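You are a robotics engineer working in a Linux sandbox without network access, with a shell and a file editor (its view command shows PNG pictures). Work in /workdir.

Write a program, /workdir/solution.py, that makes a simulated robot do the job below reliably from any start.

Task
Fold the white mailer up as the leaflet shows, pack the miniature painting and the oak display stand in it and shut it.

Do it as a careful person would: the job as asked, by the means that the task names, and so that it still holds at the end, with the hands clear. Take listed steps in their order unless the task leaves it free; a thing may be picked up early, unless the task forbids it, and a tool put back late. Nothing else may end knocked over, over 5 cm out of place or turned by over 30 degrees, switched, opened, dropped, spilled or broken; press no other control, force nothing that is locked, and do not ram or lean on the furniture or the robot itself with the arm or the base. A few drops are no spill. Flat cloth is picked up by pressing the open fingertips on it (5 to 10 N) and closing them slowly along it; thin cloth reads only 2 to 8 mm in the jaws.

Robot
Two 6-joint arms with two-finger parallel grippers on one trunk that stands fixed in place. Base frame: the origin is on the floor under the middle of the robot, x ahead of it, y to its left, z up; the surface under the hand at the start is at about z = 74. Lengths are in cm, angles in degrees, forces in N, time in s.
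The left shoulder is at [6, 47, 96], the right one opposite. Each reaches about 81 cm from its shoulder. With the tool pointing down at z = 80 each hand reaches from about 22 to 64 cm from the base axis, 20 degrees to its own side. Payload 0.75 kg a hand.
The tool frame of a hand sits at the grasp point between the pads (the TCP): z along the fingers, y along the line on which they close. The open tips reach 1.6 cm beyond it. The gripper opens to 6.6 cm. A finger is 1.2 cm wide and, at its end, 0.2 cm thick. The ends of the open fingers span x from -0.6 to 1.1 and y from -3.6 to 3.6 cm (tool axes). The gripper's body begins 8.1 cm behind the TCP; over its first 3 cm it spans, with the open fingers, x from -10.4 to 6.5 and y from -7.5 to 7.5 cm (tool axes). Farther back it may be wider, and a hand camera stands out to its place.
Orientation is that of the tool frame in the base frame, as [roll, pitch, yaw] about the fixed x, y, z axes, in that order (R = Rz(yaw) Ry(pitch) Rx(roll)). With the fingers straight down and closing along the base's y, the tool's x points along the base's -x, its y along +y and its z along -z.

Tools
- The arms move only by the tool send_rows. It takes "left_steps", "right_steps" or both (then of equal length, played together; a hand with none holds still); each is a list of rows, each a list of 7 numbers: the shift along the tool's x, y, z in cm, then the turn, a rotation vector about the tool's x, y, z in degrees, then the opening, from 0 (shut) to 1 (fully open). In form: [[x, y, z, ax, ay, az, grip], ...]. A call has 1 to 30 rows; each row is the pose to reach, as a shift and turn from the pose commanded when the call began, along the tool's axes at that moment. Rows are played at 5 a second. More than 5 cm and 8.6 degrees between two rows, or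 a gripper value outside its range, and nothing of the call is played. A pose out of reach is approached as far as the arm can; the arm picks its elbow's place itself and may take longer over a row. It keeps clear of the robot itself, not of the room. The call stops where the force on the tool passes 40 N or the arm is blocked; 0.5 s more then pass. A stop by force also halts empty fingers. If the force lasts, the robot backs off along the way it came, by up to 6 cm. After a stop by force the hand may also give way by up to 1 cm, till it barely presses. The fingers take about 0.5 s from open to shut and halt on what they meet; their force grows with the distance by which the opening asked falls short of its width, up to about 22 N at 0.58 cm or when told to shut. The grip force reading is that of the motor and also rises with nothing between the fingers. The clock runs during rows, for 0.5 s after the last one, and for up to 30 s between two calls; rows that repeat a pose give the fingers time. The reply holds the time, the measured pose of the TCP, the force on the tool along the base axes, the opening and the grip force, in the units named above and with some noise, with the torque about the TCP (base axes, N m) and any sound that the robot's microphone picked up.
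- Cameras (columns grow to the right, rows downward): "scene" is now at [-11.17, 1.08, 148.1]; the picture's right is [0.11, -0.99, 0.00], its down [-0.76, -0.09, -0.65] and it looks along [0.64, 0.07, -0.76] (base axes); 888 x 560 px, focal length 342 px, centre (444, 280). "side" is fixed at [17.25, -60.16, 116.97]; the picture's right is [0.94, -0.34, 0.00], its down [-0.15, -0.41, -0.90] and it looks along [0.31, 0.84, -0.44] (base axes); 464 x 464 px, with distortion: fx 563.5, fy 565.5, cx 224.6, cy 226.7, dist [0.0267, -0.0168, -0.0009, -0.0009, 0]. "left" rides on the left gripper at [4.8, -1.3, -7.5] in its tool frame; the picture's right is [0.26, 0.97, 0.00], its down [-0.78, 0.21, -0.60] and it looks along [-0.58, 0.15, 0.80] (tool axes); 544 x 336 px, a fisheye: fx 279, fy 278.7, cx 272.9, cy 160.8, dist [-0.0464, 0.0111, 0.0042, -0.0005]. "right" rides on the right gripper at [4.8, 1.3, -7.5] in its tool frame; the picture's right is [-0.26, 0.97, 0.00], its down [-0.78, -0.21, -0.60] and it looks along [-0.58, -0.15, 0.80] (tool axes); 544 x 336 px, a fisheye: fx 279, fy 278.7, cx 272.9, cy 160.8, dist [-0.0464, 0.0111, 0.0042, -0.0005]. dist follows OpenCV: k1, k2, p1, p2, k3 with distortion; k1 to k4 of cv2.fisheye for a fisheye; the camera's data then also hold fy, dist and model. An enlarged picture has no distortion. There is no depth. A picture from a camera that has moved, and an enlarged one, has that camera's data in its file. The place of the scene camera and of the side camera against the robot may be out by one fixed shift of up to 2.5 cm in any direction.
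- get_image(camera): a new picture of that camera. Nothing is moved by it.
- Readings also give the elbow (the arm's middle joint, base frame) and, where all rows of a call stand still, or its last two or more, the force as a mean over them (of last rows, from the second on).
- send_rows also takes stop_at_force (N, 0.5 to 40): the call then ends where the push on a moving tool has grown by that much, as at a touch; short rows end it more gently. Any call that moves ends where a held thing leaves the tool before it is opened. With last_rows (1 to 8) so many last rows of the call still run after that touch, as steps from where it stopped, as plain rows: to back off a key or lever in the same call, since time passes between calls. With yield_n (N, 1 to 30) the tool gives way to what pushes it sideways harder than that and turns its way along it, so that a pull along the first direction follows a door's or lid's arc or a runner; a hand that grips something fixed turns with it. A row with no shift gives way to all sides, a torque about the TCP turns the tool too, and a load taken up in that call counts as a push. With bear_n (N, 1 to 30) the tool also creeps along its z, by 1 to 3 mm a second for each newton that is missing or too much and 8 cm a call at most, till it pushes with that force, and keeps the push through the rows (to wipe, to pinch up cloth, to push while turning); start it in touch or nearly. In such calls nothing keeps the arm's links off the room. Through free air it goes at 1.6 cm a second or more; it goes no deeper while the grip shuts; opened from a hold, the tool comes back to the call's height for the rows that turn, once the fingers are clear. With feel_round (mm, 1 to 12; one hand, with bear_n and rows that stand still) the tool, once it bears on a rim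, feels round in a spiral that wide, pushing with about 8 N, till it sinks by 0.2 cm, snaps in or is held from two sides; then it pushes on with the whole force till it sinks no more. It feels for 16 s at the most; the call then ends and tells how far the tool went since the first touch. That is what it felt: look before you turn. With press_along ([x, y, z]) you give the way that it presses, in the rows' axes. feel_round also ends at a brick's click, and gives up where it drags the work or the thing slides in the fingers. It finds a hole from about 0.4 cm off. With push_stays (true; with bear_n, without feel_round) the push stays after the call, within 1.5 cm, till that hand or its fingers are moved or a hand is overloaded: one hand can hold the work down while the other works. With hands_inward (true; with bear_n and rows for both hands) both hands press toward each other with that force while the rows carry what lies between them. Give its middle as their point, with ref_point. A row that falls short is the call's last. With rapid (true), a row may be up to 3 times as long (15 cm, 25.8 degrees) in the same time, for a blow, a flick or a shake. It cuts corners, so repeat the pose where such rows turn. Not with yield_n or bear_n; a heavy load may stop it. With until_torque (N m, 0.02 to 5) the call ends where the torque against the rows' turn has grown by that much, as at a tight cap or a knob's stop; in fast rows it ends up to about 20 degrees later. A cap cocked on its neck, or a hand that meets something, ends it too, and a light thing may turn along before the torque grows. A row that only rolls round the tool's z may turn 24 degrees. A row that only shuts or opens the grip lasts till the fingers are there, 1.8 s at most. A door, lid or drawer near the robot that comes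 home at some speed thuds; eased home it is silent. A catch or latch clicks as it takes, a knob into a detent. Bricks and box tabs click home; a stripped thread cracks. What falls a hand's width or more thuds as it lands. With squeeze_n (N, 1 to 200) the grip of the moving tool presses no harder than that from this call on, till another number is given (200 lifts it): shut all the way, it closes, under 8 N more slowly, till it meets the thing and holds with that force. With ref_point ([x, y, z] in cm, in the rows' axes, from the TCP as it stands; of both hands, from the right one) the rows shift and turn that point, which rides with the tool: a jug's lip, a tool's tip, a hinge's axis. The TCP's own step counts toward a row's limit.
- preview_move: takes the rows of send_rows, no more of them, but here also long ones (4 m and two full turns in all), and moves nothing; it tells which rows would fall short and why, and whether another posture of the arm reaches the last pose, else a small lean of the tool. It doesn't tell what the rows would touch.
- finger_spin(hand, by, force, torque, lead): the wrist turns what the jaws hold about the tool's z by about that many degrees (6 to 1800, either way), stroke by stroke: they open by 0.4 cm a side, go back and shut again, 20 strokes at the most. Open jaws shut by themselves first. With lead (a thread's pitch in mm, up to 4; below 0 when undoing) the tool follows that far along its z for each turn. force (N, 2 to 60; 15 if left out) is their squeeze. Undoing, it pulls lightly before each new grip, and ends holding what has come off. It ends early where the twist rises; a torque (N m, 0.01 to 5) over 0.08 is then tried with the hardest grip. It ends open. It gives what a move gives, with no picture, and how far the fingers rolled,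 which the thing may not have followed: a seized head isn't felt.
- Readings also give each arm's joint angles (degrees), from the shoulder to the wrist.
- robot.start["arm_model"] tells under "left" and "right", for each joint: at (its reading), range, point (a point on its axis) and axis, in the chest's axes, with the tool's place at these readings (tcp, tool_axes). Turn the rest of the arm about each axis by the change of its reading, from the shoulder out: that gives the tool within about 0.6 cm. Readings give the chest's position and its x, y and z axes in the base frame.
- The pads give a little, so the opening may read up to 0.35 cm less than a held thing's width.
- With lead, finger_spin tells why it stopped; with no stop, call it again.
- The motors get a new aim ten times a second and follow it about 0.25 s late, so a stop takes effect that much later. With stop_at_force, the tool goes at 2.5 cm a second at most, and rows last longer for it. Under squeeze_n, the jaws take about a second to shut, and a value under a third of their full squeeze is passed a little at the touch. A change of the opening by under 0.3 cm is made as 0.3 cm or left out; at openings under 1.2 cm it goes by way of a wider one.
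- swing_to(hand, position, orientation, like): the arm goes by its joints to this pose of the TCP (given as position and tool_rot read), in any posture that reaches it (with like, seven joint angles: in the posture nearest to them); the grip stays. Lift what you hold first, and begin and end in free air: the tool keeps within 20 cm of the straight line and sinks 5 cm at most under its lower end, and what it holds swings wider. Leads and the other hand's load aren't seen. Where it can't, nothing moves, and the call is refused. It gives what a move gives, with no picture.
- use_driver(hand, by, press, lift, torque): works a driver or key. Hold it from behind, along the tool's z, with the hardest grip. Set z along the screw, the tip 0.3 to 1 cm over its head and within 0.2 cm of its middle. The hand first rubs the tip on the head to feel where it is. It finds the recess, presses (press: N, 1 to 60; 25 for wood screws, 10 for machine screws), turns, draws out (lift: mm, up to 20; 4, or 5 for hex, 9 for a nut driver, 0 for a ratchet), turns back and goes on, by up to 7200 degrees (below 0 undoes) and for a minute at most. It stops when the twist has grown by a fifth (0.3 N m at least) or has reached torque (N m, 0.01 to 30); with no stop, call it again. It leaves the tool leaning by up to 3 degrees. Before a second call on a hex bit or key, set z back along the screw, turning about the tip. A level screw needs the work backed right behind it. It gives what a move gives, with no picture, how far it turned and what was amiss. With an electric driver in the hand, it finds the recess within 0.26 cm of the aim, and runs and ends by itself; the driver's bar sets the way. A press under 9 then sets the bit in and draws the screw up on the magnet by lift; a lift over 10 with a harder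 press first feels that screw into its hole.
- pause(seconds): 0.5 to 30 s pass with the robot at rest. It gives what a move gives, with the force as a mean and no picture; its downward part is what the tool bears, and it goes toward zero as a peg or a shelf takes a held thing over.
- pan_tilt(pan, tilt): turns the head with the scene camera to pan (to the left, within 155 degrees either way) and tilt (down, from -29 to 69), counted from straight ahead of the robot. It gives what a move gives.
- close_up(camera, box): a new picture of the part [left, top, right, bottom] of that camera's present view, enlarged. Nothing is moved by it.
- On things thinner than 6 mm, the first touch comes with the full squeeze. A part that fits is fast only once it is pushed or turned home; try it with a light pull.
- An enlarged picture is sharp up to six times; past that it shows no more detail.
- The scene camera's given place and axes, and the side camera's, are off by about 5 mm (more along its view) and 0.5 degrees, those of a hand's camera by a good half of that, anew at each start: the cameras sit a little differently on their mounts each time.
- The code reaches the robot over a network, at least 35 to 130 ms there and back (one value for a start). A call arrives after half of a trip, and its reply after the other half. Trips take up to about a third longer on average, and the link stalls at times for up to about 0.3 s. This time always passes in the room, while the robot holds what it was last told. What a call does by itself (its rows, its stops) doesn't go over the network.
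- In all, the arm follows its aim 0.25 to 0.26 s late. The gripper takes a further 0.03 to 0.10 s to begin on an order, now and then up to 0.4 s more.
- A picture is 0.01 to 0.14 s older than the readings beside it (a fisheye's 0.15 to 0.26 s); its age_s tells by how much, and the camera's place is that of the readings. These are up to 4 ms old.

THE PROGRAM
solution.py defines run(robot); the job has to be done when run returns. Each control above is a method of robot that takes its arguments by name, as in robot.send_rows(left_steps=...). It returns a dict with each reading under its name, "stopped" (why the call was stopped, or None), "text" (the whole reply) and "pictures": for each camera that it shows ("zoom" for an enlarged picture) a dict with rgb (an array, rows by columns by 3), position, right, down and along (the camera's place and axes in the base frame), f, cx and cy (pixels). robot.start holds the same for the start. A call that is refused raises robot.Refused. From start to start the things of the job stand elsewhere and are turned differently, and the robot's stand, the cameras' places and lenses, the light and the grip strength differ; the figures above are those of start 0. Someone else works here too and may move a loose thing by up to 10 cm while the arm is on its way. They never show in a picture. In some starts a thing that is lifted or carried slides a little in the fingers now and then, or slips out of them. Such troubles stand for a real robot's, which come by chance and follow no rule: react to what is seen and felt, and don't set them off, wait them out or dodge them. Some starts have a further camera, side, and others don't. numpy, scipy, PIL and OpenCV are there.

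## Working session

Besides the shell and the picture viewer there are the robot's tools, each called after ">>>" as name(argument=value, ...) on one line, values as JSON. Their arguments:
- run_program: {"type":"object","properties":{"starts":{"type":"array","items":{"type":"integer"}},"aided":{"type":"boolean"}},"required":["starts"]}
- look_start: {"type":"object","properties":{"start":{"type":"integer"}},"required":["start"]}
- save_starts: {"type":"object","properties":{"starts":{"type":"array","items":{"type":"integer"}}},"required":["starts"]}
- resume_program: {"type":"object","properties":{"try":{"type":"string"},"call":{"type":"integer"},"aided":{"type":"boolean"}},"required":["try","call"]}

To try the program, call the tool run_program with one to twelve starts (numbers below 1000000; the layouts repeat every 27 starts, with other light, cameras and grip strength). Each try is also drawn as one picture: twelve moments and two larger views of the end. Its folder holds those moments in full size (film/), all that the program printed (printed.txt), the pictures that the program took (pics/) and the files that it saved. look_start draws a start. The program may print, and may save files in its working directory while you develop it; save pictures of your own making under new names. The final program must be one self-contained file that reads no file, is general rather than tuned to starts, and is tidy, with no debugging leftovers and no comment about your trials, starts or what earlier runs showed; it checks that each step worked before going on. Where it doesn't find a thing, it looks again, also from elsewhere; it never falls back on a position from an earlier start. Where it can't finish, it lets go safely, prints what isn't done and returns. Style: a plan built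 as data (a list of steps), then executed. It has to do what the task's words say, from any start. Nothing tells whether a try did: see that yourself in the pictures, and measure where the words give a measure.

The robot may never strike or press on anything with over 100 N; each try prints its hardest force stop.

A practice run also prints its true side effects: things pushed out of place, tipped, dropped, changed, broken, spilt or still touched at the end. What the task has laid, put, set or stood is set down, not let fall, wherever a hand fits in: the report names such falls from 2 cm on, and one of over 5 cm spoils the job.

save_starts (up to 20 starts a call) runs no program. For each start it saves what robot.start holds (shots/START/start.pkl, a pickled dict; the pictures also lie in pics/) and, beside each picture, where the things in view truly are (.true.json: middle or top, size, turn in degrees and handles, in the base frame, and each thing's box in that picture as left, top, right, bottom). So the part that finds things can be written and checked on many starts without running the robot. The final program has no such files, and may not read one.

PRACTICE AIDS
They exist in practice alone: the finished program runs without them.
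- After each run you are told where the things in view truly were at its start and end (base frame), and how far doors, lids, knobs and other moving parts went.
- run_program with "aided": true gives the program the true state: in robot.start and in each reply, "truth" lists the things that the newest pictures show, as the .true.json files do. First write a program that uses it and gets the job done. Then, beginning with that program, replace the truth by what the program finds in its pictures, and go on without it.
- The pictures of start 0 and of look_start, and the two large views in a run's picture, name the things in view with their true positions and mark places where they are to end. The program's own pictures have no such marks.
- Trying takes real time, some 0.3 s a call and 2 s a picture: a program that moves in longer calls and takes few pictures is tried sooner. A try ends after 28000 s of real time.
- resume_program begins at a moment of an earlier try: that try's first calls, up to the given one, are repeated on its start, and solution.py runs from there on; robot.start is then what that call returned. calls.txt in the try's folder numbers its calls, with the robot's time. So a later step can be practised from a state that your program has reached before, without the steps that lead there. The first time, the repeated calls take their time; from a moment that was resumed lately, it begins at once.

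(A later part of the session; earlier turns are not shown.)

View /workdir/tmp/a.png

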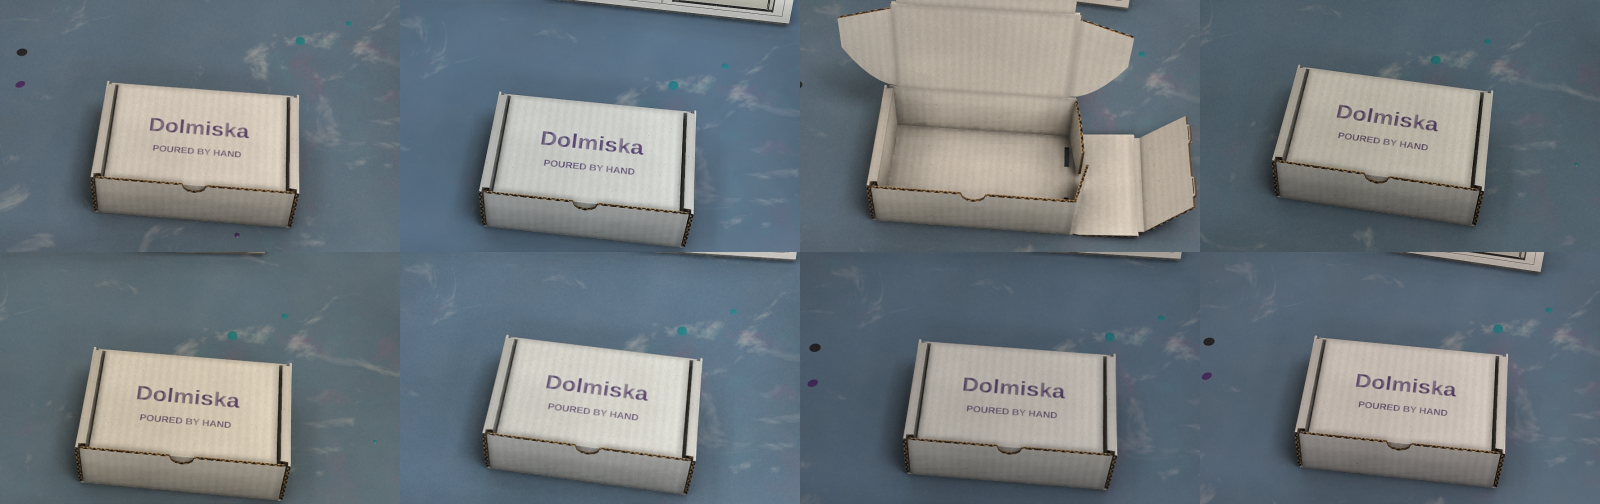

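```bash
cd /workdir && wc -l dev/*.py && cat dev/plan.py
```

```text
   376 dev/core.py
   251 dev/core_ctx10.py
   134 dev/core_old.py
   117 dev/dbg.py
    71 dev/dbg_ctx10.py
    19 dev/e1.py
    12 dev/e10.py
    11 dev/e11.py
    10 dev/e12.py
    18 dev/e13.py
    34 dev/e2.py
    38 dev/e3.py
    36 dev/e4.py
    51 dev/e5.py
    21 dev/e6.py
    38 dev/e7.py
    37 dev/e8.py
    19 dev/e9.py
   149 dev/eyes.py
   382 dev/fold.py
   204 dev/hands.py
   495 dev/job.py
   495 dev/job_ctx10.py
   373 dev/job_ctx7.py
   376 dev/job_ctx8.py
   115 dev/lib0.py
    83 dev/mock.py
    90 dev/mock_ctx10.py
    68 dev/opt.py
   233 dev/plan.py
    14 dev/q.py
    25 dev/run.py
    16 dev/sheet.py
     4 dev/sub.py
    30 dev/tools.py
   373 dev/vis.py
   200 dev/vis_ctx10.py
  5018 total


# ---------------------------------------------------------------- packing
LOW_GRIP = 0.45                                               # height of the fingertips beside a thing that is taken


class Job(Folder):
    load = None                                               # the thing in a hand

    def find(self, thing):
        """Where a thing lies. It is sought with the hands aside, then with them out of view, then by its hand's camera."""
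        state = self.spot(thing, 'scene')
        if not state:
            self.stow()
            state = self.spot(thing, 'scene')
        for x in (34, 46, 54):
            if not state:
                self.swing(thing.hand, Aim(np.array([x, thing.parking[1], TABLE+20]), frame([0.3, 0, -1], -X)))
                state = self.spot(thing, thing.hand)
        if not state:
            raise Failed(f'the {thing.name} cannot be found')
        self.aside(*HANDS)
        return state

    def over_thing(self, state, grip, out=0., up=0., **more):
        """The aim for taking a thing, drawn back by out and raised by up; grip gives the tool's axes in the thing's frame."""
        R = rot('z', state['yaw'])@grip
        return Aim(np.array([state['x'], state['y'], TABLE+LOW_GRIP+up])-out*R[:, 2], R, **more)

    def take(self, thing, state, grip):
        hand, arm, width = thing.hand, self.arms[thing.hand], thing.size[1]
        self.travel({hand: self.over_thing(state, grip, 8, 3)})
        for out in (8, 4):
            self.move({hand: self.over_thing(state, grip, out)}, free=True)
            seen = self.spot(thing, hand, state)
            if not seen or np.hypot(seen['x']-state['x'], seen['y']-state['y']) > 2.5:
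                raise Failed(f'the {thing.name} is not where it was')
            state.update(seen, yaw=(seen['yaw']-state['yaw']+90) % 180-90+state['yaw'])
        self.move({hand: self.over_thing(state, grip, 2.2)}, free=True)
        self.move({hand: self.over_thing(state, grip)}, step=0.7)
        if arm.miss(arm.aim)[2] < -0.7:
            raise Failed(f'a finger came down on the {thing.name}')
        self.grip(hand, self.over_thing(state, grip, gap=width, bite=1.5), 16)
        self.load = thing
        self.check_grip()

    def check_grip(self):
        thing = self.load
        if abs(self.arms[thing.hand].gap-thing.size[1]+0.1) > 0.45:
            self.load = None
            raise Failed(f'the {thing.name} is not in the hand')

    def let_go(self, gap):
        hand, self.load = self.load.hand, None
        self.move({hand: self.arms[hand].aim.eased(gap=gap, bite=0.)}, hold=2)
        self.move({hand: self.arms[hand].aim.shifted(3*UP)}, step=1.)
        self.rise(hand, height=12)

    def set_down(self):
        """Puts what is held on the table, beside the mailer."""
        hand = self.load.hand
        aim = self.arms[hand].aim.eased()
        x = SIDE[hand]*(aim.at-self.origin)@self.axes[:, 0]
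        if x < 20 and self.angle('front') > 20:
            self.rise(hand, height=9)
            self.move({hand: self.beside(self.arms[hand].aim, [SIDE[hand]*(20-x), -2, 0])})
        aim = self.arms[hand].aim
        self.move({hand: aim.shifted((TABLE+LOW_GRIP-aim.at[2])*UP)}, step=1.)
        self.let_go(OPEN)

    def packing_grip(self, thing, state):
        """The grip that will lay a thing in the mailer from front to back, and how cramped it is where the thing lies."""
        grips = [rot('z', turned)@pose(SIDE[thing.hand], 0, -15, 90) for turned in (90, -90)]
        cramps = [self.arms[thing.hand].cramp(*(self.over_thing(state, grip, out) for out in (9, 0))) for grip in grips]
        return grips[np.argmin(cramps)], min(cramps)

    def park(self, thing):
        """Moves a thing, just above the table, to where the folding leaves it alone and it is easy to take."""
        hand, state = thing.hand, self.find(thing)
        inmost = np.min(-SIDE[hand]*(np.concatenate(thing.faces(state))[:, 1]-thing.parking[1]))
        if inmost > -2 and self.packing_grip(thing, state)[1] < 0.3:
            return

        def carry(grip, turned):
            ends = [[state[k] for k in PLACE], [*thing.parking, state['yaw']+turned]]
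            return [self.over_thing(dict(zip(PLACE, at)), grip, 0, 1.5, gap=thing.size[1], bite=1.5) for at in np.linspace(*ends, 12)]

        def cost(way):
            along, across, spin, turned = way
            cramp = self.arms[hand].cramp(*carry(pose(1, along, across, spin), turned))
            return cramp+abs(along)/300+abs(across)/40+abs(turned)/1000
        ways = product((0, 15, -15, 30, -30, 40, -40), (0, 10, -10), (0, 180), (-state['yaw'] % 180, -state['yaw'] % 180-180))
        *lean, turned = min(ways, key=cost)
        self.take(thing, state, pose(1, *lean))
        self.rise(hand, height=LOW_GRIP+1.5)
        path = carry(pose(1, *lean), turned)
        self.move({hand: path}, free=True)
        self.check_grip()
        self.move({hand: path[-1].shifted(-1.5*UP)}, step=0.5)
        self.let_go(OPEN)

    def in_box(self, state):
        x, y, _ = (np.array([state['x'], state['y'], TABLE])-self.origin)@self.axes
        return abs(x) < 8.5 and abs(y) < 5.5

    def pack(self, thing):
        hand, s, state = thing.hand, SIDE[thing.hand], self.find(thing)
        if self.in_box(state):
            return
        if self.packing_grip(thing, state)[1] > 1:
            self.park(thing)
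            self.aside(hand)
            state = self.find(thing)
        self.take(thing, state, self.packing_grip(thing, state)[0])

        def at(x, y, z):
            return self.aim([x, y, z], pose(s, 0, -15, 90), thing.size[1], bite=1.5)
        x, y = thing.seat
        self.rise(hand, height=3)
        self.check_grip()
        ways = (self.arms[hand].aim, at(s*24.5, -6, 4))
        self.travel({hand: [*(replace(aim, R=frame(-UP, aim.R[:, 0])) for aim in ways), at(s*21, -4, 4)]})      # upright, it needs less room to turn
        self.check_grip()
        self.move({hand: [at(s*18, -4, 8.5), at(s*13, -3, 9)]}, step=3., free=True)
        self.confirm(hand)
        self.move({hand: at(x, -2, 8.5)}, free=True)
        y -= self.slide(thing)
        self.move({hand: at(x, y, 7.5)}, step=1., free=True)
        self.check_grip()
        self.move({hand: at(x, y, LOW_GRIP+THICK)}, step=0.7)
        if self.arms[hand].miss(self.arms[hand].aim)[2] < -1.3:
            raise Failed(f'the {thing.name} does not go down into the mailer')
        self.let_go(thing.size[1]+0.6)
        self.aside(hand)
        self.survey()
        if not self.in_box(self.find(thing)):
            raise Failed(f'the {thing.name} is not in the mailer')

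    def slide(self, thing):
        """How far a thing that is held over the mailer sits toward the lid in the jaws."""
        view, tip = self.view(thing.hand, self.picture(thing.hand))[0], self.arms[thing.hand].now().at
        state = dict(zip('xyz', tip+(thing.size[2]/2-LOW_GRIP)*UP), yaw=self.state['yaw']+90)
        state = thing.fit(view, state, dict(x=0.3, y=0.3, z=0.2, yaw=1, pitch=4))
        return (thing.pose(state)[0]-tip)@self.axes[:, 1]

    def retreat(self):
        """Sets down what is held and takes the hands away, the one that moved last first."""
        for hand in self.order[::-1]:
            for _ in range(3):
                try:
                    if self.load and self.load.hand == hand:
                        self.set_down()
                    self.withdraw(hand)
                    break
                except Failed as trouble:
                    print(f'Taking the {hand} hand away: {trouble}')


# ---------------------------------------------------------------- the plan
@dataclass
class Step:
    what: str
    do: Callable
    args: tuple = ()
    station: tuple = None                                     # x, y and yaw that the mailer needs for it
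    goal: dict = field(default_factory=dict)                  # the least angles at which creases have to stay after it
    also: tuple = ()                                          # other creases that it may move
    most: float = 180                                         # the angle that the goal's creases must not stay over


PAINTING = Thing('miniature painting', (10, 5, 1.8), 0., 'left', (42, 49), (-2.75, 0.6))
STAND = Thing('oak display stand', (7, 4.2, 1.7), -0.48, 'right', (48, -25.5), (3.2, 0.8))
NEAR, TURNED, MIDDLE = (33, 1, -90), (33, 9, -65), (37.5, 4, -90)
TRIES = 4
PLAN = [
    Step('find the mailer', Job.begin),
    Step('move the stand clear of the folding', Job.park, (STAND,)),
    Step('move the painting clear of the folding', Job.park, (PAINTING,)),
    Step('lift the left side off the table', Job.lift_side, ('left',), NEAR, {'left inner': 15}),
    Step('lift the right side off the table', Job.lift_side, ('right',), NEAR, {'right inner': 15}),
    Step('lift the left wing off the table', Job.lift_wing, (), TURNED, {'left wing': 5}),
    Step('raise the front wall', Job.lift_front, (), TURNED, {'front': 54}),
    Step('fold the front wall up', Job.fold_front, (), TURNED, {'front': 72}),
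    Step('raise the back wall', Job.raise_back, (), TURNED, {'back': 48}),
    Step('fold the back wall up', Job.fold_back, (), MIDDLE, {'back': 76}, ('front',)),
    Step('flatten the left wing again', Job.flatten_wing, (), MIDDLE, {'left wing': -15}, WALLS, 3),
    Step('fold the right ears in', Job.fold_ears, ('right',), MIDDLE, {'right back ear': 75, 'right front ear': 75}, WALLS),
    Step('fold the left ears in', Job.fold_ears, ('left',), MIDDLE, {'left back ear': 75, 'left front ear': 75}, WALLS),
    Step('fold and lock the left side', Job.lock_side, ('left',), MIDDLE, {'left outer': 82}, WALLS),
    Step('fold and lock the right side', Job.lock_side, ('right',), MIDDLE, {'right outer': 82}, WALLS),
    Step('pack the painting', Job.pack, (PAINTING,), MIDDLE),
    Step('pack the stand', Job.pack, (STAND,), MIDDLE),
    Step('fold the tuck flap', Job.fold_tuck, (), MIDDLE, {'tuck': 35}, ('lid',)),
    Step('bend the right wing', Job.bend_wing, ('right',), MIDDLE, {'right wing': 58}, ('lid',)),
    Step('bend the left wing', Job.bend_wing, ('left',), MIDDLE, {'left wing': 58}, ('lid',)),
    Step('fold the right wing in', Job.fold_wing, ('right',), MIDDLE, {'right wing': 88}, ('lid', 'tuck')),
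    Step('fold the left wing in', Job.fold_wing, ('left',), MIDDLE, {'left wing': 88}, ('lid', 'tuck')),
    Step('shut the lid', Job.shut, (), MIDDLE, {'lid': 86})]


def carry_out(job, step):
    """Does a step, and does it again till it is seen to have worked. Tells whether it has."""
    creases = [name for name in PANELS if name in (*step.also, *step.goal)]

    def short():
        return [f'the {name} is at {job.angle(name):.0f} degrees' for name, least in step.goal.items() if not least <= job.angle(name) <= step.most]
    for attempt in range(TRIES):
        try:
            if attempt and job.scene:
                job.survey(creases)
            if short() or not step.goal:
                job.anchor()
                if step.station:
                    job.place(step.station)
                step.do(job, *step.args)
                job.aside(*HANDS)
                job.survey(creases)
            if short():
                raise Failed(', '.join(short()))
            return True
        except Failed as trouble:
            print(f'Try {attempt+1} to {step.what}: {trouble}')
            job.retreat()
    return False


def run(robot):
    job = Job(robot)
    for i, step in enumerate(PLAN):
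        if not carry_out(job, step):
            print('Not done:', '; '.join(left.what for left in PLAN[i:]))
            return
    print('The mailer is folded, packed and shut.')
```

```bash
cd /workdir && cat dev/fold.py
```

```text
# ---------------------------------------------------------------- folding
class Folder(Hands):
    def begin(self):
        """Finds the mailer, and learns each arm's errors by looking at it from several sides."""
        self.stow()
        self.call('pan_tilt', pan=8, tilt=52)
        self.scene = self.call('get_image', camera='scene')['pictures']['scene']
        for hand in HANDS:
            self.find_mount(hand)
        self.survey()
        for hand in HANDS:
            s, looks = SIDE[hand], 0
            self.swing(hand, self.away(hand))
            for ahead, forward, outward, spin in ((0, 0, 15, 0), (4, -35, 15, 50), (0, 30, 30, -50), (6, -15, 45, 0)):
                R = frame([-np.tan(np.radians(forward)), s*np.tan(np.radians(outward)), -1], rot('z', spin)@[-0.5, -s, 0])
                self.travel({hand: Aim(np.array([34+ahead, 9-s*11, TABLE+10]), R)})
                looks += self.look(hand)
            self.aside(hand)
            if looks < 2:
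                raise Failed(f'the {hand} hand does not see the mailer')

    def straddle(self, hand, name, crease, out, length, x, goal):
        """Lifts a flap off the table: one finger stands just inside its crease, the other grips its edge, and the hand rolls.

        It does so again till the flap has been at the goal."""
        arm, R, wide = self.arms[hand], frame(-UP, x), min(OPEN, length+0.8)
        side, axis = -int(np.sign(R[:, 1]@out)), np.cross(out, UP)

        def at(roll, z=THICK, gap=wide, **more):
            return self.aim(np.array([*crease, z])-0.35*out, turn(roll*axis)@R, gap, side, **more)

        def height(finger):
            return arm.now().tip(finger)[2]
        self.travel({hand: at(0, 7)})
        self.move({hand: at(0, 3)}, free=True)
        self.confirm(hand, {name: 5})
        self.land([hand], lambda _, z, push: at(3, z, push=push))
        self.move({hand: at(3, push=12)})
        drop = height(side)                                   # from the card to the table, as the two fingers feel it
        self.move({hand: at(-6, wide*sind(6), push=12)}, spin=3)
        drop = np.clip(drop-height(-side)-0.04, -0.2, 0.7)
        level = -np.degrees(drop/wide)
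        for _ in range(5):
            angle = self.angle(name)
            grip, push, bite = 0.2+length*cosd(angle), 16 if angle < 15 else 8, 0.7 if angle < 15 else 1.5 if angle < 30 else 0.8
            self.move({hand: at(level, push=push)}, spin=3)
            if angle < 15:
                level += np.degrees((height(side)-height(-side)-drop)/wide)
            self.move({hand: at(level, gap=grip, bite=bite, push=push)}, squeeze_n=10, hold=2)
            while angle >= 30 and grip > THICK and arm.squeeze < 6.5:
                grip = max(THICK, min(grip, arm.gap)-0.6)
                angle = np.degrees(np.arccos((grip-THICK)/length))
                self.move({hand: at(level, gap=grip, bite=bite, push=push)}, hold=1)
            roll = min(goal-angle, 52)+level
            self.move({hand: [at(roll*f, gap=max(grip-less, THICK), bite=more, push=push*ease)
                              for f, less, more, ease in ((0.3, 0.05, bite, 1), (0.6, 0.15, 1.5, 0.8), (1, 0.4, 1.5, 0.7))]}, spin=3)
            held, upright = arm.squeeze > 3, angle > 60
            self.wait(CREEP*upright)
            self.move({hand: [replace(at(0, push=3), R=arm.aim.R), at(level, push=3)]})
            self.state[name] = rest(angle+roll) if upright else 0.45*(angle+roll) if held else angle
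            if not held or angle+roll > goal-11:
                break
        self.rise(hand, height=10)

    def lift_side(self, hand):
        self.straddle(hand, f'{hand} inner', (SIDE[hand]*15.92, 0), SIDE[hand]*X, 5.48, Y, 53)

    def lift_wing(self):
        self.straddle('left', 'left wing', (-8.18, 17.6), -X, 4.92, Y, 40)

    def lift_front(self):
        self.straddle('left', 'front', (6, -HINGE), -Y, WALL, -X, 116)

    def fold_front(self, angle=141):
        def grip(front, gap=THICK, out=0., push=0.):
            return self.across('front', (5.5, -HINGE-2), (sind(4), cosd(4)), -X, gap, out, push, front=front)
        above = self.aim([5.5, -HINGE-2, 8], frame(-UP, -X))
        self.travel({'left': above})
        self.confirm('left', {'front': 5})
        start = max(self.angle('front'), 69)
        self.move({'left': [above.shifted(-6*UP), grip(start, 3.)]}, free=True)
        self.pinch('left', grip(start))
        self.move({'left': [grip(front, push=5) for front in span(start, angle)]}, spin=3)
        self.wait(CREEP)
        self.move({'left': [grip(front, push=3) for front in span(angle, 84)]})
        self.state['front'] = 82
        self.move({'left': grip(84, 2.5)}, hold=1)
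        self.move({'left': grip(84, 2.5, 9)})

    def raise_back(self, angle=100):
        """One finger slides in under the lifted wing, and raises the lid and with it the back wall."""
        def fork(twist, back, up):
            return frame([1, -back, -up], rot('x', twist)@-Y)

        def under(x, z, push=0.):
            return self.aim([x, 14.8, z], fork(0, 0, 0.65), OPEN, side, push)

        def arc(start, end):
            keys = [(back, (-7.7, 14.6), fork(*tool)) for back, *tool in ((18, 5, 0, 0.65), (40, 30, 0.1, 0.6), (65, 55, 0.15, 0.5), (100, 80, 0.05, 0.45))]
            return self.arc('back', keys, start, end, gap=OPEN, side=side)
        side, start = -int(np.sign(fork(0, 0, 0.65)[2, 1])), self.angle('back')
        self.hold('right', (3, -1.6), pose(1, 0, -15, 90), 18, OPEN)
        self.travel({'left': under(-15, 5)})
        if start < 15:
            self.land(['left'], lambda _, z, push: under(-15, z, push), 0)
            self.track('left', [under(*at) for at in ((-15, 0.9), (-14, 0.7), (-12.3, 0.45), (-10.5, 0.35), (-8.9, 0.35), (-8.6, 1.5), (-7.9, 2.2))])
        else:
            self.move({'left': self.beside(arc(start-10, angle)[0], [-8, 0, 1], [0, 0, 0])})
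        self.move({'left': arc(max(20, start-10), angle)}, step=1.)
        self.firm('left')
        self.wait(CREEP)
        self.state['back'] = rest(angle+4)
        self.move({'left': arc(angle, 45)+self.beside(arc(angle, 45)[-1], [-9, 0.5, 4])})
        self.rise(*HANDS)

    def fold_back(self, angle=143):
        """The lid is taken from the side and swung over the floor; the other hand holds the floor till the lid needs its room."""
        def grip(back, gap=THICK, out=0.):
            lid = self.angle('lid') if gap > THICK else np.interp(back, [85, 112], [0, -7])
            return self.across('lid', (-6.8, 15.3), (cosd(33), -sind(33)), Y, gap, out, np.interp(back, [85, 105], [0, 3]), back=back, lid=lid)
        self.hold('right', (1, -1.2), pose(1, 3, -21, 90))
        start = self.angle('back')
        self.travel({'left': grip(start, 5.5, 9)})
        self.move({'left': grip(start, 5.5)}, free=True)
        self.pinch('left', grip(start))
        self.move({'left': [grip(back) for back in span(start, 112)]})
        self.move({'right': self.beside(self.arms['right'].aim.eased(), [0, 0, 0], [0.5, -2.5, 7.5], [22, -5, 11])}, step=3.)
        self.move({'left': [grip(back) for back in span(112, angle)]})
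        self.wait(CREEP)
        self.move({'left': [grip(back) for back in span(angle, 83)]})
        self.state.update(back=82, lid=0)
        self.move({'left': grip(83, 5.5)}, hold=1)
        self.move({'left': grip(83, 5.5, 9)})

    def flatten_wing(self, angle=-24):
        """The wing that was lifted is bent back, or it would stand in the way of the side wall."""
        def grip(wing, gap=THICK, out=0.):
            return self.across('left wing', (-10.9, 17.9), (cosd(33), -sind(33)), Y, gap, out, **{'left wing': wing})
        self.steady('right')
        start = self.angle('left wing')
        self.travel({'left': grip(start, 4., 6)})
        self.move({'left': grip(start, 4.)}, free=True)
        self.pinch('left', grip(start))
        self.move({'left': [grip(wing) for wing in span(start, angle)]})
        self.wait(3)
        self.move({'left': [grip(wing) for wing in span(angle, -3)]})
        self.state['left wing'] = -3
        self.move({'left': grip(-3, 3.)}, hold=1)
        self.move({'left': grip(-3, 3., 6)})
        self.rise('right')

    def fold_ears(self, hand, angle=140):
        s = SIDE[hand]
        self.steady(OTHER[hand])
        for end, e, tools in (('back', 1, [(50, -13, -88), (43, -22, -90), (47, -28, -100)]), ('front', -1, [(42, 0, 0), (45, -7, 0), (45, -8, 0)])):
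            name, keys = f'{hand} {end} ear', [(a, (s*13., e*8.3), pose(s, *tool)) for a, tool in zip((0, 70, 140), tools)]
            if self.angle(name) > 76:
                continue
            path = self.arc(name, keys, self.angle(name)-3, angle)
            high, *near = self.beside(path[0], [s*6, e*1.5, 8], [s*4, e*1.5, 3], [0, e*1.2, 0])
            self.travel({hand: high})
            self.move({hand: near}, free=True)
            self.move({hand: path}, step=1.)
            self.firm(hand)
            self.wait(CREEP)
            self.state[name] = rest(angle)
            path = self.arc(name, keys, angle, rest(angle)-12)
            self.move({hand: path}, step=1.5)
            self.move({hand: self.beside(path[-1], [s*2, 0, 1], [s*6, 0, 7])})
        self.rise(*HANDS)

    def brace(self, hand):
        """Holds both walls upright: the hand's camera block bears on the front wall, and the fingers pull the back ear down."""
        s, y = SIDE[hand], -5.72

        def at(y, tilt, gap, up=0., push=0.):
            R = pose(s, 0, -tilt, -90)
            return self.aim([s*(8.99+0.3*(gap > THICK)), y, 5.7+up]-R@BLOCK, R, gap, push=push, bite=1.5*(gap <= THICK))
        clear = -HINGE-1.3-WALL*cosd(self.angle('front'))
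        for _ in range(3):
            self.steady(OTHER[hand])
            self.travel({hand: [at(clear, 52, 3.6, 6), at(clear, 52, 3.6)]})
            self.move({hand: at(y, 52, 3.6)}, step=0.6)
            self.pinch(hand, at(y, 52, THICK), 9)
            self.move({hand: at(y, 45, THICK, push=9)}, step=0.3, spin=2)
            self.pinch(hand, self.arms[hand].aim)
            self.rise(OTHER[hand])
            self.aside(OTHER[hand])
            if self.square_walls(hand):
                return
            y += np.clip((175-sum(map(self.angle, WALLS)))/14, -0.7, 0.15)
            self.unbrace(hand)
        raise Failed('the front and back walls do not stand upright')

    def square_walls(self, hand):
        """Tells if a side would fit between the braced walls. Turning the hand about the back crease evens out their leans."""
        for _ in range(4):
            if not self.measure(WALLS):
                raise Failed('the mailer is not where it was')
            front, back = map(self.angle, WALLS)
            if 84.3 < front < 90.5 and 85 < back < 91.2:
                return True
            if not 170 < front+back < 181:
                break
            aim, crease, R = self.arms[hand].aim, placed(self.state)['floor'][1]+HINGE*self.axes[:, 1], turn((front+1-back)/2*self.axes[:, 0])
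            self.move({hand: replace(aim, at=crease+R@(aim.at-crease), R=R@aim.R)}, spin=1.5)
        return False

    def unbrace(self, hand):
        aim = self.arms[hand].aim.eased()
        self.move({hand: [aim, aim.eased(gap=3., bite=0.)]}, hold=2)
        self.move({hand: self.beside(self.arms[hand].aim, [0, -2.3, 0.5], [0, -2.6, 8])})

    def raise_side(self, hand):
        """The lower finger of the open hand goes in under the inner wall, and lifts the whole side against the ears."""
        s, R = SIDE[hand], pose(SIDE[hand], 47, -10, -90)
        side = -int(np.sign(R[2, 1]))

        def under(x, z):
            return self.aim([s*x, -1.8, z], R, OPEN, side)

        def lift(start, end):
            return [self.against(f'{hand} inner', 31, (s*17.92, -1.8), R, OPEN, side, **{f'{hand} outer': outer, f'{hand} top': 5})
                    for outer in span(start, end)]
        self.travel({hand: under(24, 6)})
        self.move({hand: under(22.6, 0.9)}, free=True)
        self.move({hand: [under(17.6, 0.9), *lift(8, 88)]}, step=1.)
        self.wait(3)
        self.state.update({f'{hand} outer': 43, f'{hand} top': 1, f'{hand} inner': 24})
        path = lift(88, 25)
        self.move({hand: [*path, path[-1].shifted(-7*path[-1].R[:, 2])]})
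        self.aside(hand)

    def side_path(self, hand, shapes, y):
        """Aims for a fingertip on the inner wall. A shape holds the three creases' angles, the hand's lean, the tip's distance from the inner
        crease, its push inward and down, and the room that the other finger leaves behind the outer wall."""
        s, aims = SIDE[hand], []
        for i in np.arange(0, len(shapes)-0.9, 1/3):
            outer, top, inner, tilt, reach, inward, down, spare = (np.interp(i, range(len(shapes)), v) for v in shapes.T)
            R, creases = pose(s, tilt, np.interp(tilt, [8, 30], [-24, -10]), -90), {f'{hand} outer': outer, f'{hand} top': top}
            aim = self.against(f'{hand} inner', inner, (s*(15.92+reach), y), R, side=int(np.sign(-s*R[0, 1])), **creases)
            axes, origin = placed({**self.state, **creases})[f'{hand} outer']
            behind = np.max(aim.side*(aim.at-origin-np.array([[s*15.22, 0, -THICK/2], [s*13, 0, -THICK/2]])@axes.T)@aim.R[:, 1])
            aims.append(replace(aim, gap=float(np.clip(behind+spare, 3*(outer < 89 and spare > 0.5), OPEN)), push=self.axes@[-s*inward, 0, -down]))
        return aims

    def roll_side(self, hand):
        """One finger rolls the inner wall over the ears and down; the jaws then squeeze it till its tabs drop into the slots."""
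        s, arm, clicks = SIDE[hand], self.arms[hand], self.clicks

        def grip(gap, z, **more):
            return self.aim([s*8.97, -1.2, z], pose(s, 0, -23, -90), gap, **more)
        shapes = np.array([(0, 0, 0, 52, 1.5, 0, 0, 1), (65, 4, 28, 42, 1.5, 1, 0, 1), (90, 5, 30, 32, 1.5, 2, 1, 1),
                           (91, 15, 52, 26, 1.5, 7, 4, 1), (91, 45, 55, 20, 1.8, 6, 6, 0.8), (91, 72, 58, 14, 2.4, 3, 6, 0.5),
                           (90, 88, 58, 8, 3.5, 0, 4, 0.3), (90, 92, 62, 2, 5., 0, 2, 0.2)])
        shapes[:, :3] = np.maximum(shapes[:, :3], [self.angle(f'{hand} {part}')-less for part, less in (('outer', 4), ('top', 0), ('inner', 0))])
        if self.angle(f'{hand} top') > 15:                    # the inner wall lies too flat to be pushed inward: the other finger has to do it
            shapes[1:4, 7] = 0.1
        path = self.side_path(hand, shapes, -1.2)
        self.travel({hand: self.beside(path[0], [s*5, 0, 5], [s*2, 0, 0.5])})
        for parts in ((path[:13], path[13:16], path[16:19], path[19:]), (path[18:19], path[19:])):
            for part in parts:
                self.move({hand: part}, step=1., squeeze_n=12)
            for z in (1.5, 1.7, 1.9, 2.2):
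                self.grip(hand, grip(0.9, z, bite=1.), 22)
                if arm.gap < 1.05:
                    break
            for push in (9, 13, 16, 19):
                if self.clicks == clicks:
                    self.move({hand: grip(0.9, z-0.4, bite=1., push=push)}, hold=1)
                    self.wait(2)
            self.move({hand: [arm.aim.eased(), grip(2.5, 1.5)]}, hold=1)
            if self.clicks > clicks:
                break
        self.state.update(zip(family(f'{hand} outer'), LOCKED), **{f'{hand} {end} ear': 90 for end in WALLS})
        wide = self.beside(grip(OPEN, 1.5), [s*0.5, -1.3, 3])[0]
        self.move({hand: [wide, *self.beside(wide.shifted(-7*wide.R[:, 2]), [s*1.5, 0, 0])]})

    def lock_side(self, hand):
        holder = OTHER[hand]
        hold, free = (self.hold_box, self.free_box) if self.locked(holder) else (self.brace, self.unbrace)
        hold(holder)
        for _ in range(3):
            if self.measure([f'{hand} outer']) and self.angle(f'{hand} outer') > 26:
                break
            self.raise_side(hand)
        else:
            raise Failed(f'the {hand} side does not stay up')
        self.roll_side(hand)
        free(holder)

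    def fold_tuck(self, angle=110):
        """The tuck flap is only bent, not held, so that its spring will keep the lid shut."""
        def grip(tuck, gap=THICK, out=0.):
            return self.across('tuck', (5.6, 25.6), (-cosd(10), -sind(10)), Y, gap, out, tuck=tuck)
        self.hold_box('left')
        start, end = self.angle('tuck'), 0.45*angle
        self.travel({'right': grip(start, 4., 6)})
        self.move({'right': grip(start, 4.)}, free=True)
        self.pinch('right', grip(start))
        self.move({'right': [grip(tuck) for tuck in (*span(start, angle), angle, angle, *span(angle, end))]})
        self.state['tuck'] = end
        self.move({'right': grip(end, 3.)}, hold=1)
        self.move({'right': grip(end, 3., 7)})
        self.free_box('left')

    def bend_wing(self, hand, angle=120):
        s, name = SIDE[hand], f'{hand} wing'

        def grip(wing, gap=THICK, out=0.):
            return self.across(name, (s*10.9, 17.9), (-s*cosd(24), -sind(24)), -Y, gap, out, **{name: wing})
        away, near = self.away(hand), grip(self.angle(name), 4.)
        high = replace(near, at=away.at+(HAND+TIP[2])*(near.R-away.R)[:, 2])
        self.aside(*HANDS)
        self.swing(hand, high, flipped=True)
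        self.press_side(OTHER[hand], -1)
        start = self.angle(name)
        self.move({hand: grip(start, 4., 6)}, step=3., free=True)
        self.move({hand: grip(start, 4.)}, free=True)
        self.pinch(hand, grip(start))
        self.move({hand: [grip(wing) for wing in span(start, angle)]})
        self.wait(CREEP)
        self.state[name] = rest(angle)
        self.move({hand: [grip(wing) for wing in span(angle, rest(angle))]})
        self.move({hand: grip(rest(angle), 3.)}, hold=1)
        self.move({hand: [grip(rest(angle), 3., 6), high]}, step=3., spin=7.5)
        self.leave(OTHER[hand])
        self.aside(OTHER[hand])
        self.swing(hand, away)

    def fold_wing(self, hand, angle=160):
        """Squeezes a wing onto the lid, with one fingertip on the wing and the other behind the lid."""
        s, name, R = SIDE[hand], f'{hand} wing', pose(SIDE[hand], 62, 0, 180)

        def squeeze(wing, off=0.):
            axes, origin = placed(self.state)['lid']
            aim = self.against(name, wing, (s*12.1, 17.6), R, side=-int(np.sign(R[1, 1])), off=off)
            return replace(aim, gap=float(np.clip((aim.at-origin)@axes[:, 2]+THICK/2+np.interp(wing, [100, 135], [0.8, 0]), 0, OPEN)))
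        self.hold_box(OTHER[hand])
        start = self.angle(name)
        self.travel({hand: squeeze(start, 5)})
        self.move({hand: squeeze(start, 1)}, free=True)
        for a, b in ((start, max(start, 90)), (max(start, 90), 130), (130, angle)):
            self.move({hand: [squeeze(wing) for wing in span(a, b, 7)]}, step=1., squeeze_n=22)
        self.wait(CREEP)
        aim = self.arms[hand].aim
        behind = replace(aim, at=aim.tip(-aim.side), side=-aim.side, gap=OPEN-0.6)
        self.move({hand: [behind, *self.beside(replace(behind, gap=OPEN), [0, 0.6, 0], [0, 0.6, 0], [s*10, 0.6, 2])]})
        self.state[name] = rest(angle)
        self.free_box(OTHER[hand])

    def cup(self, lid, tuck):
        """The left hand with one finger on the lid and the other on the tuck flap."""
        panels, spots = placed({**self.state, 'lid': lid, 'tuck': tuck}), {'lid': (-1.5, 19.5), 'tuck': (-1.5, 25.3)}
        ends = {name: panels[name][1]+panels[name][0]@[*spot, 0] for name, spot in spots.items()}
        for _ in range(3):
            across = unit((ends['tuck']-ends['lid'])@self.axes*[0, 1, 1])
            R = frame(cosd(58)*np.cross(X, across)+sind(58)*X, X)
            side = int(np.sign(R[:, 1]@across))
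            on_lid = self.against('lid', lid, spots['lid'], R, side=-side, tuck=tuck)
            ends = {'lid': on_lid.at, 'tuck': self.against('tuck', tuck, spots['tuck'], R, side=side, lid=lid).at}
        return replace(on_lid, gap=np.linalg.norm(ends['tuck']-ends['lid']))

    def shut(self):
        """The tuck flap is steered in behind the front wall; then its finger rolls away, and the other presses the lid home."""
        self.press_side('right', 1)
        path = [self.cup(*shape) for shape in ((12, 80), (21, 90), (30, 100), (38, 108), (45, 116), (52, 118), (58, 120), (63, 119), (67, 117), (70, 115))]
        self.travel({'left': self.beside(path[0], [-3, 5, 5])})
        for part in (path[:1], path[1:3], path[3:5], path[5:7], path[7:8], path[8:]):
            self.move({'left': part}, step=1.)
        for lid, f, gap, force in ((72, 0.45, 4.1, 2), (74, 0.85, 5., 2), (77, 1, OPEN, 2), (85, 1, OPEN, 2), (91, 1, OPEN, 3), (91, 1, OPEN, 10)):
            R = blend(self.axes.T@path[-1].R, pose(-1, 50, -8, 180), f)
            self.move({'left': self.against('lid', lid, (-1.5, 19.5), R, gap, path[-1].side, force=force)}, step=0.7)
        self.wait(CREEP)
        proud = -self.arms['left'].miss(self.arms['left'].aim)[2]
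        self.state.update(lid=90, tuck=90)
        self.rise('left')
        self.leave('right')
        if proud > 0.7:
            raise Failed(f'the lid stays {proud:.1f} cm open')
```

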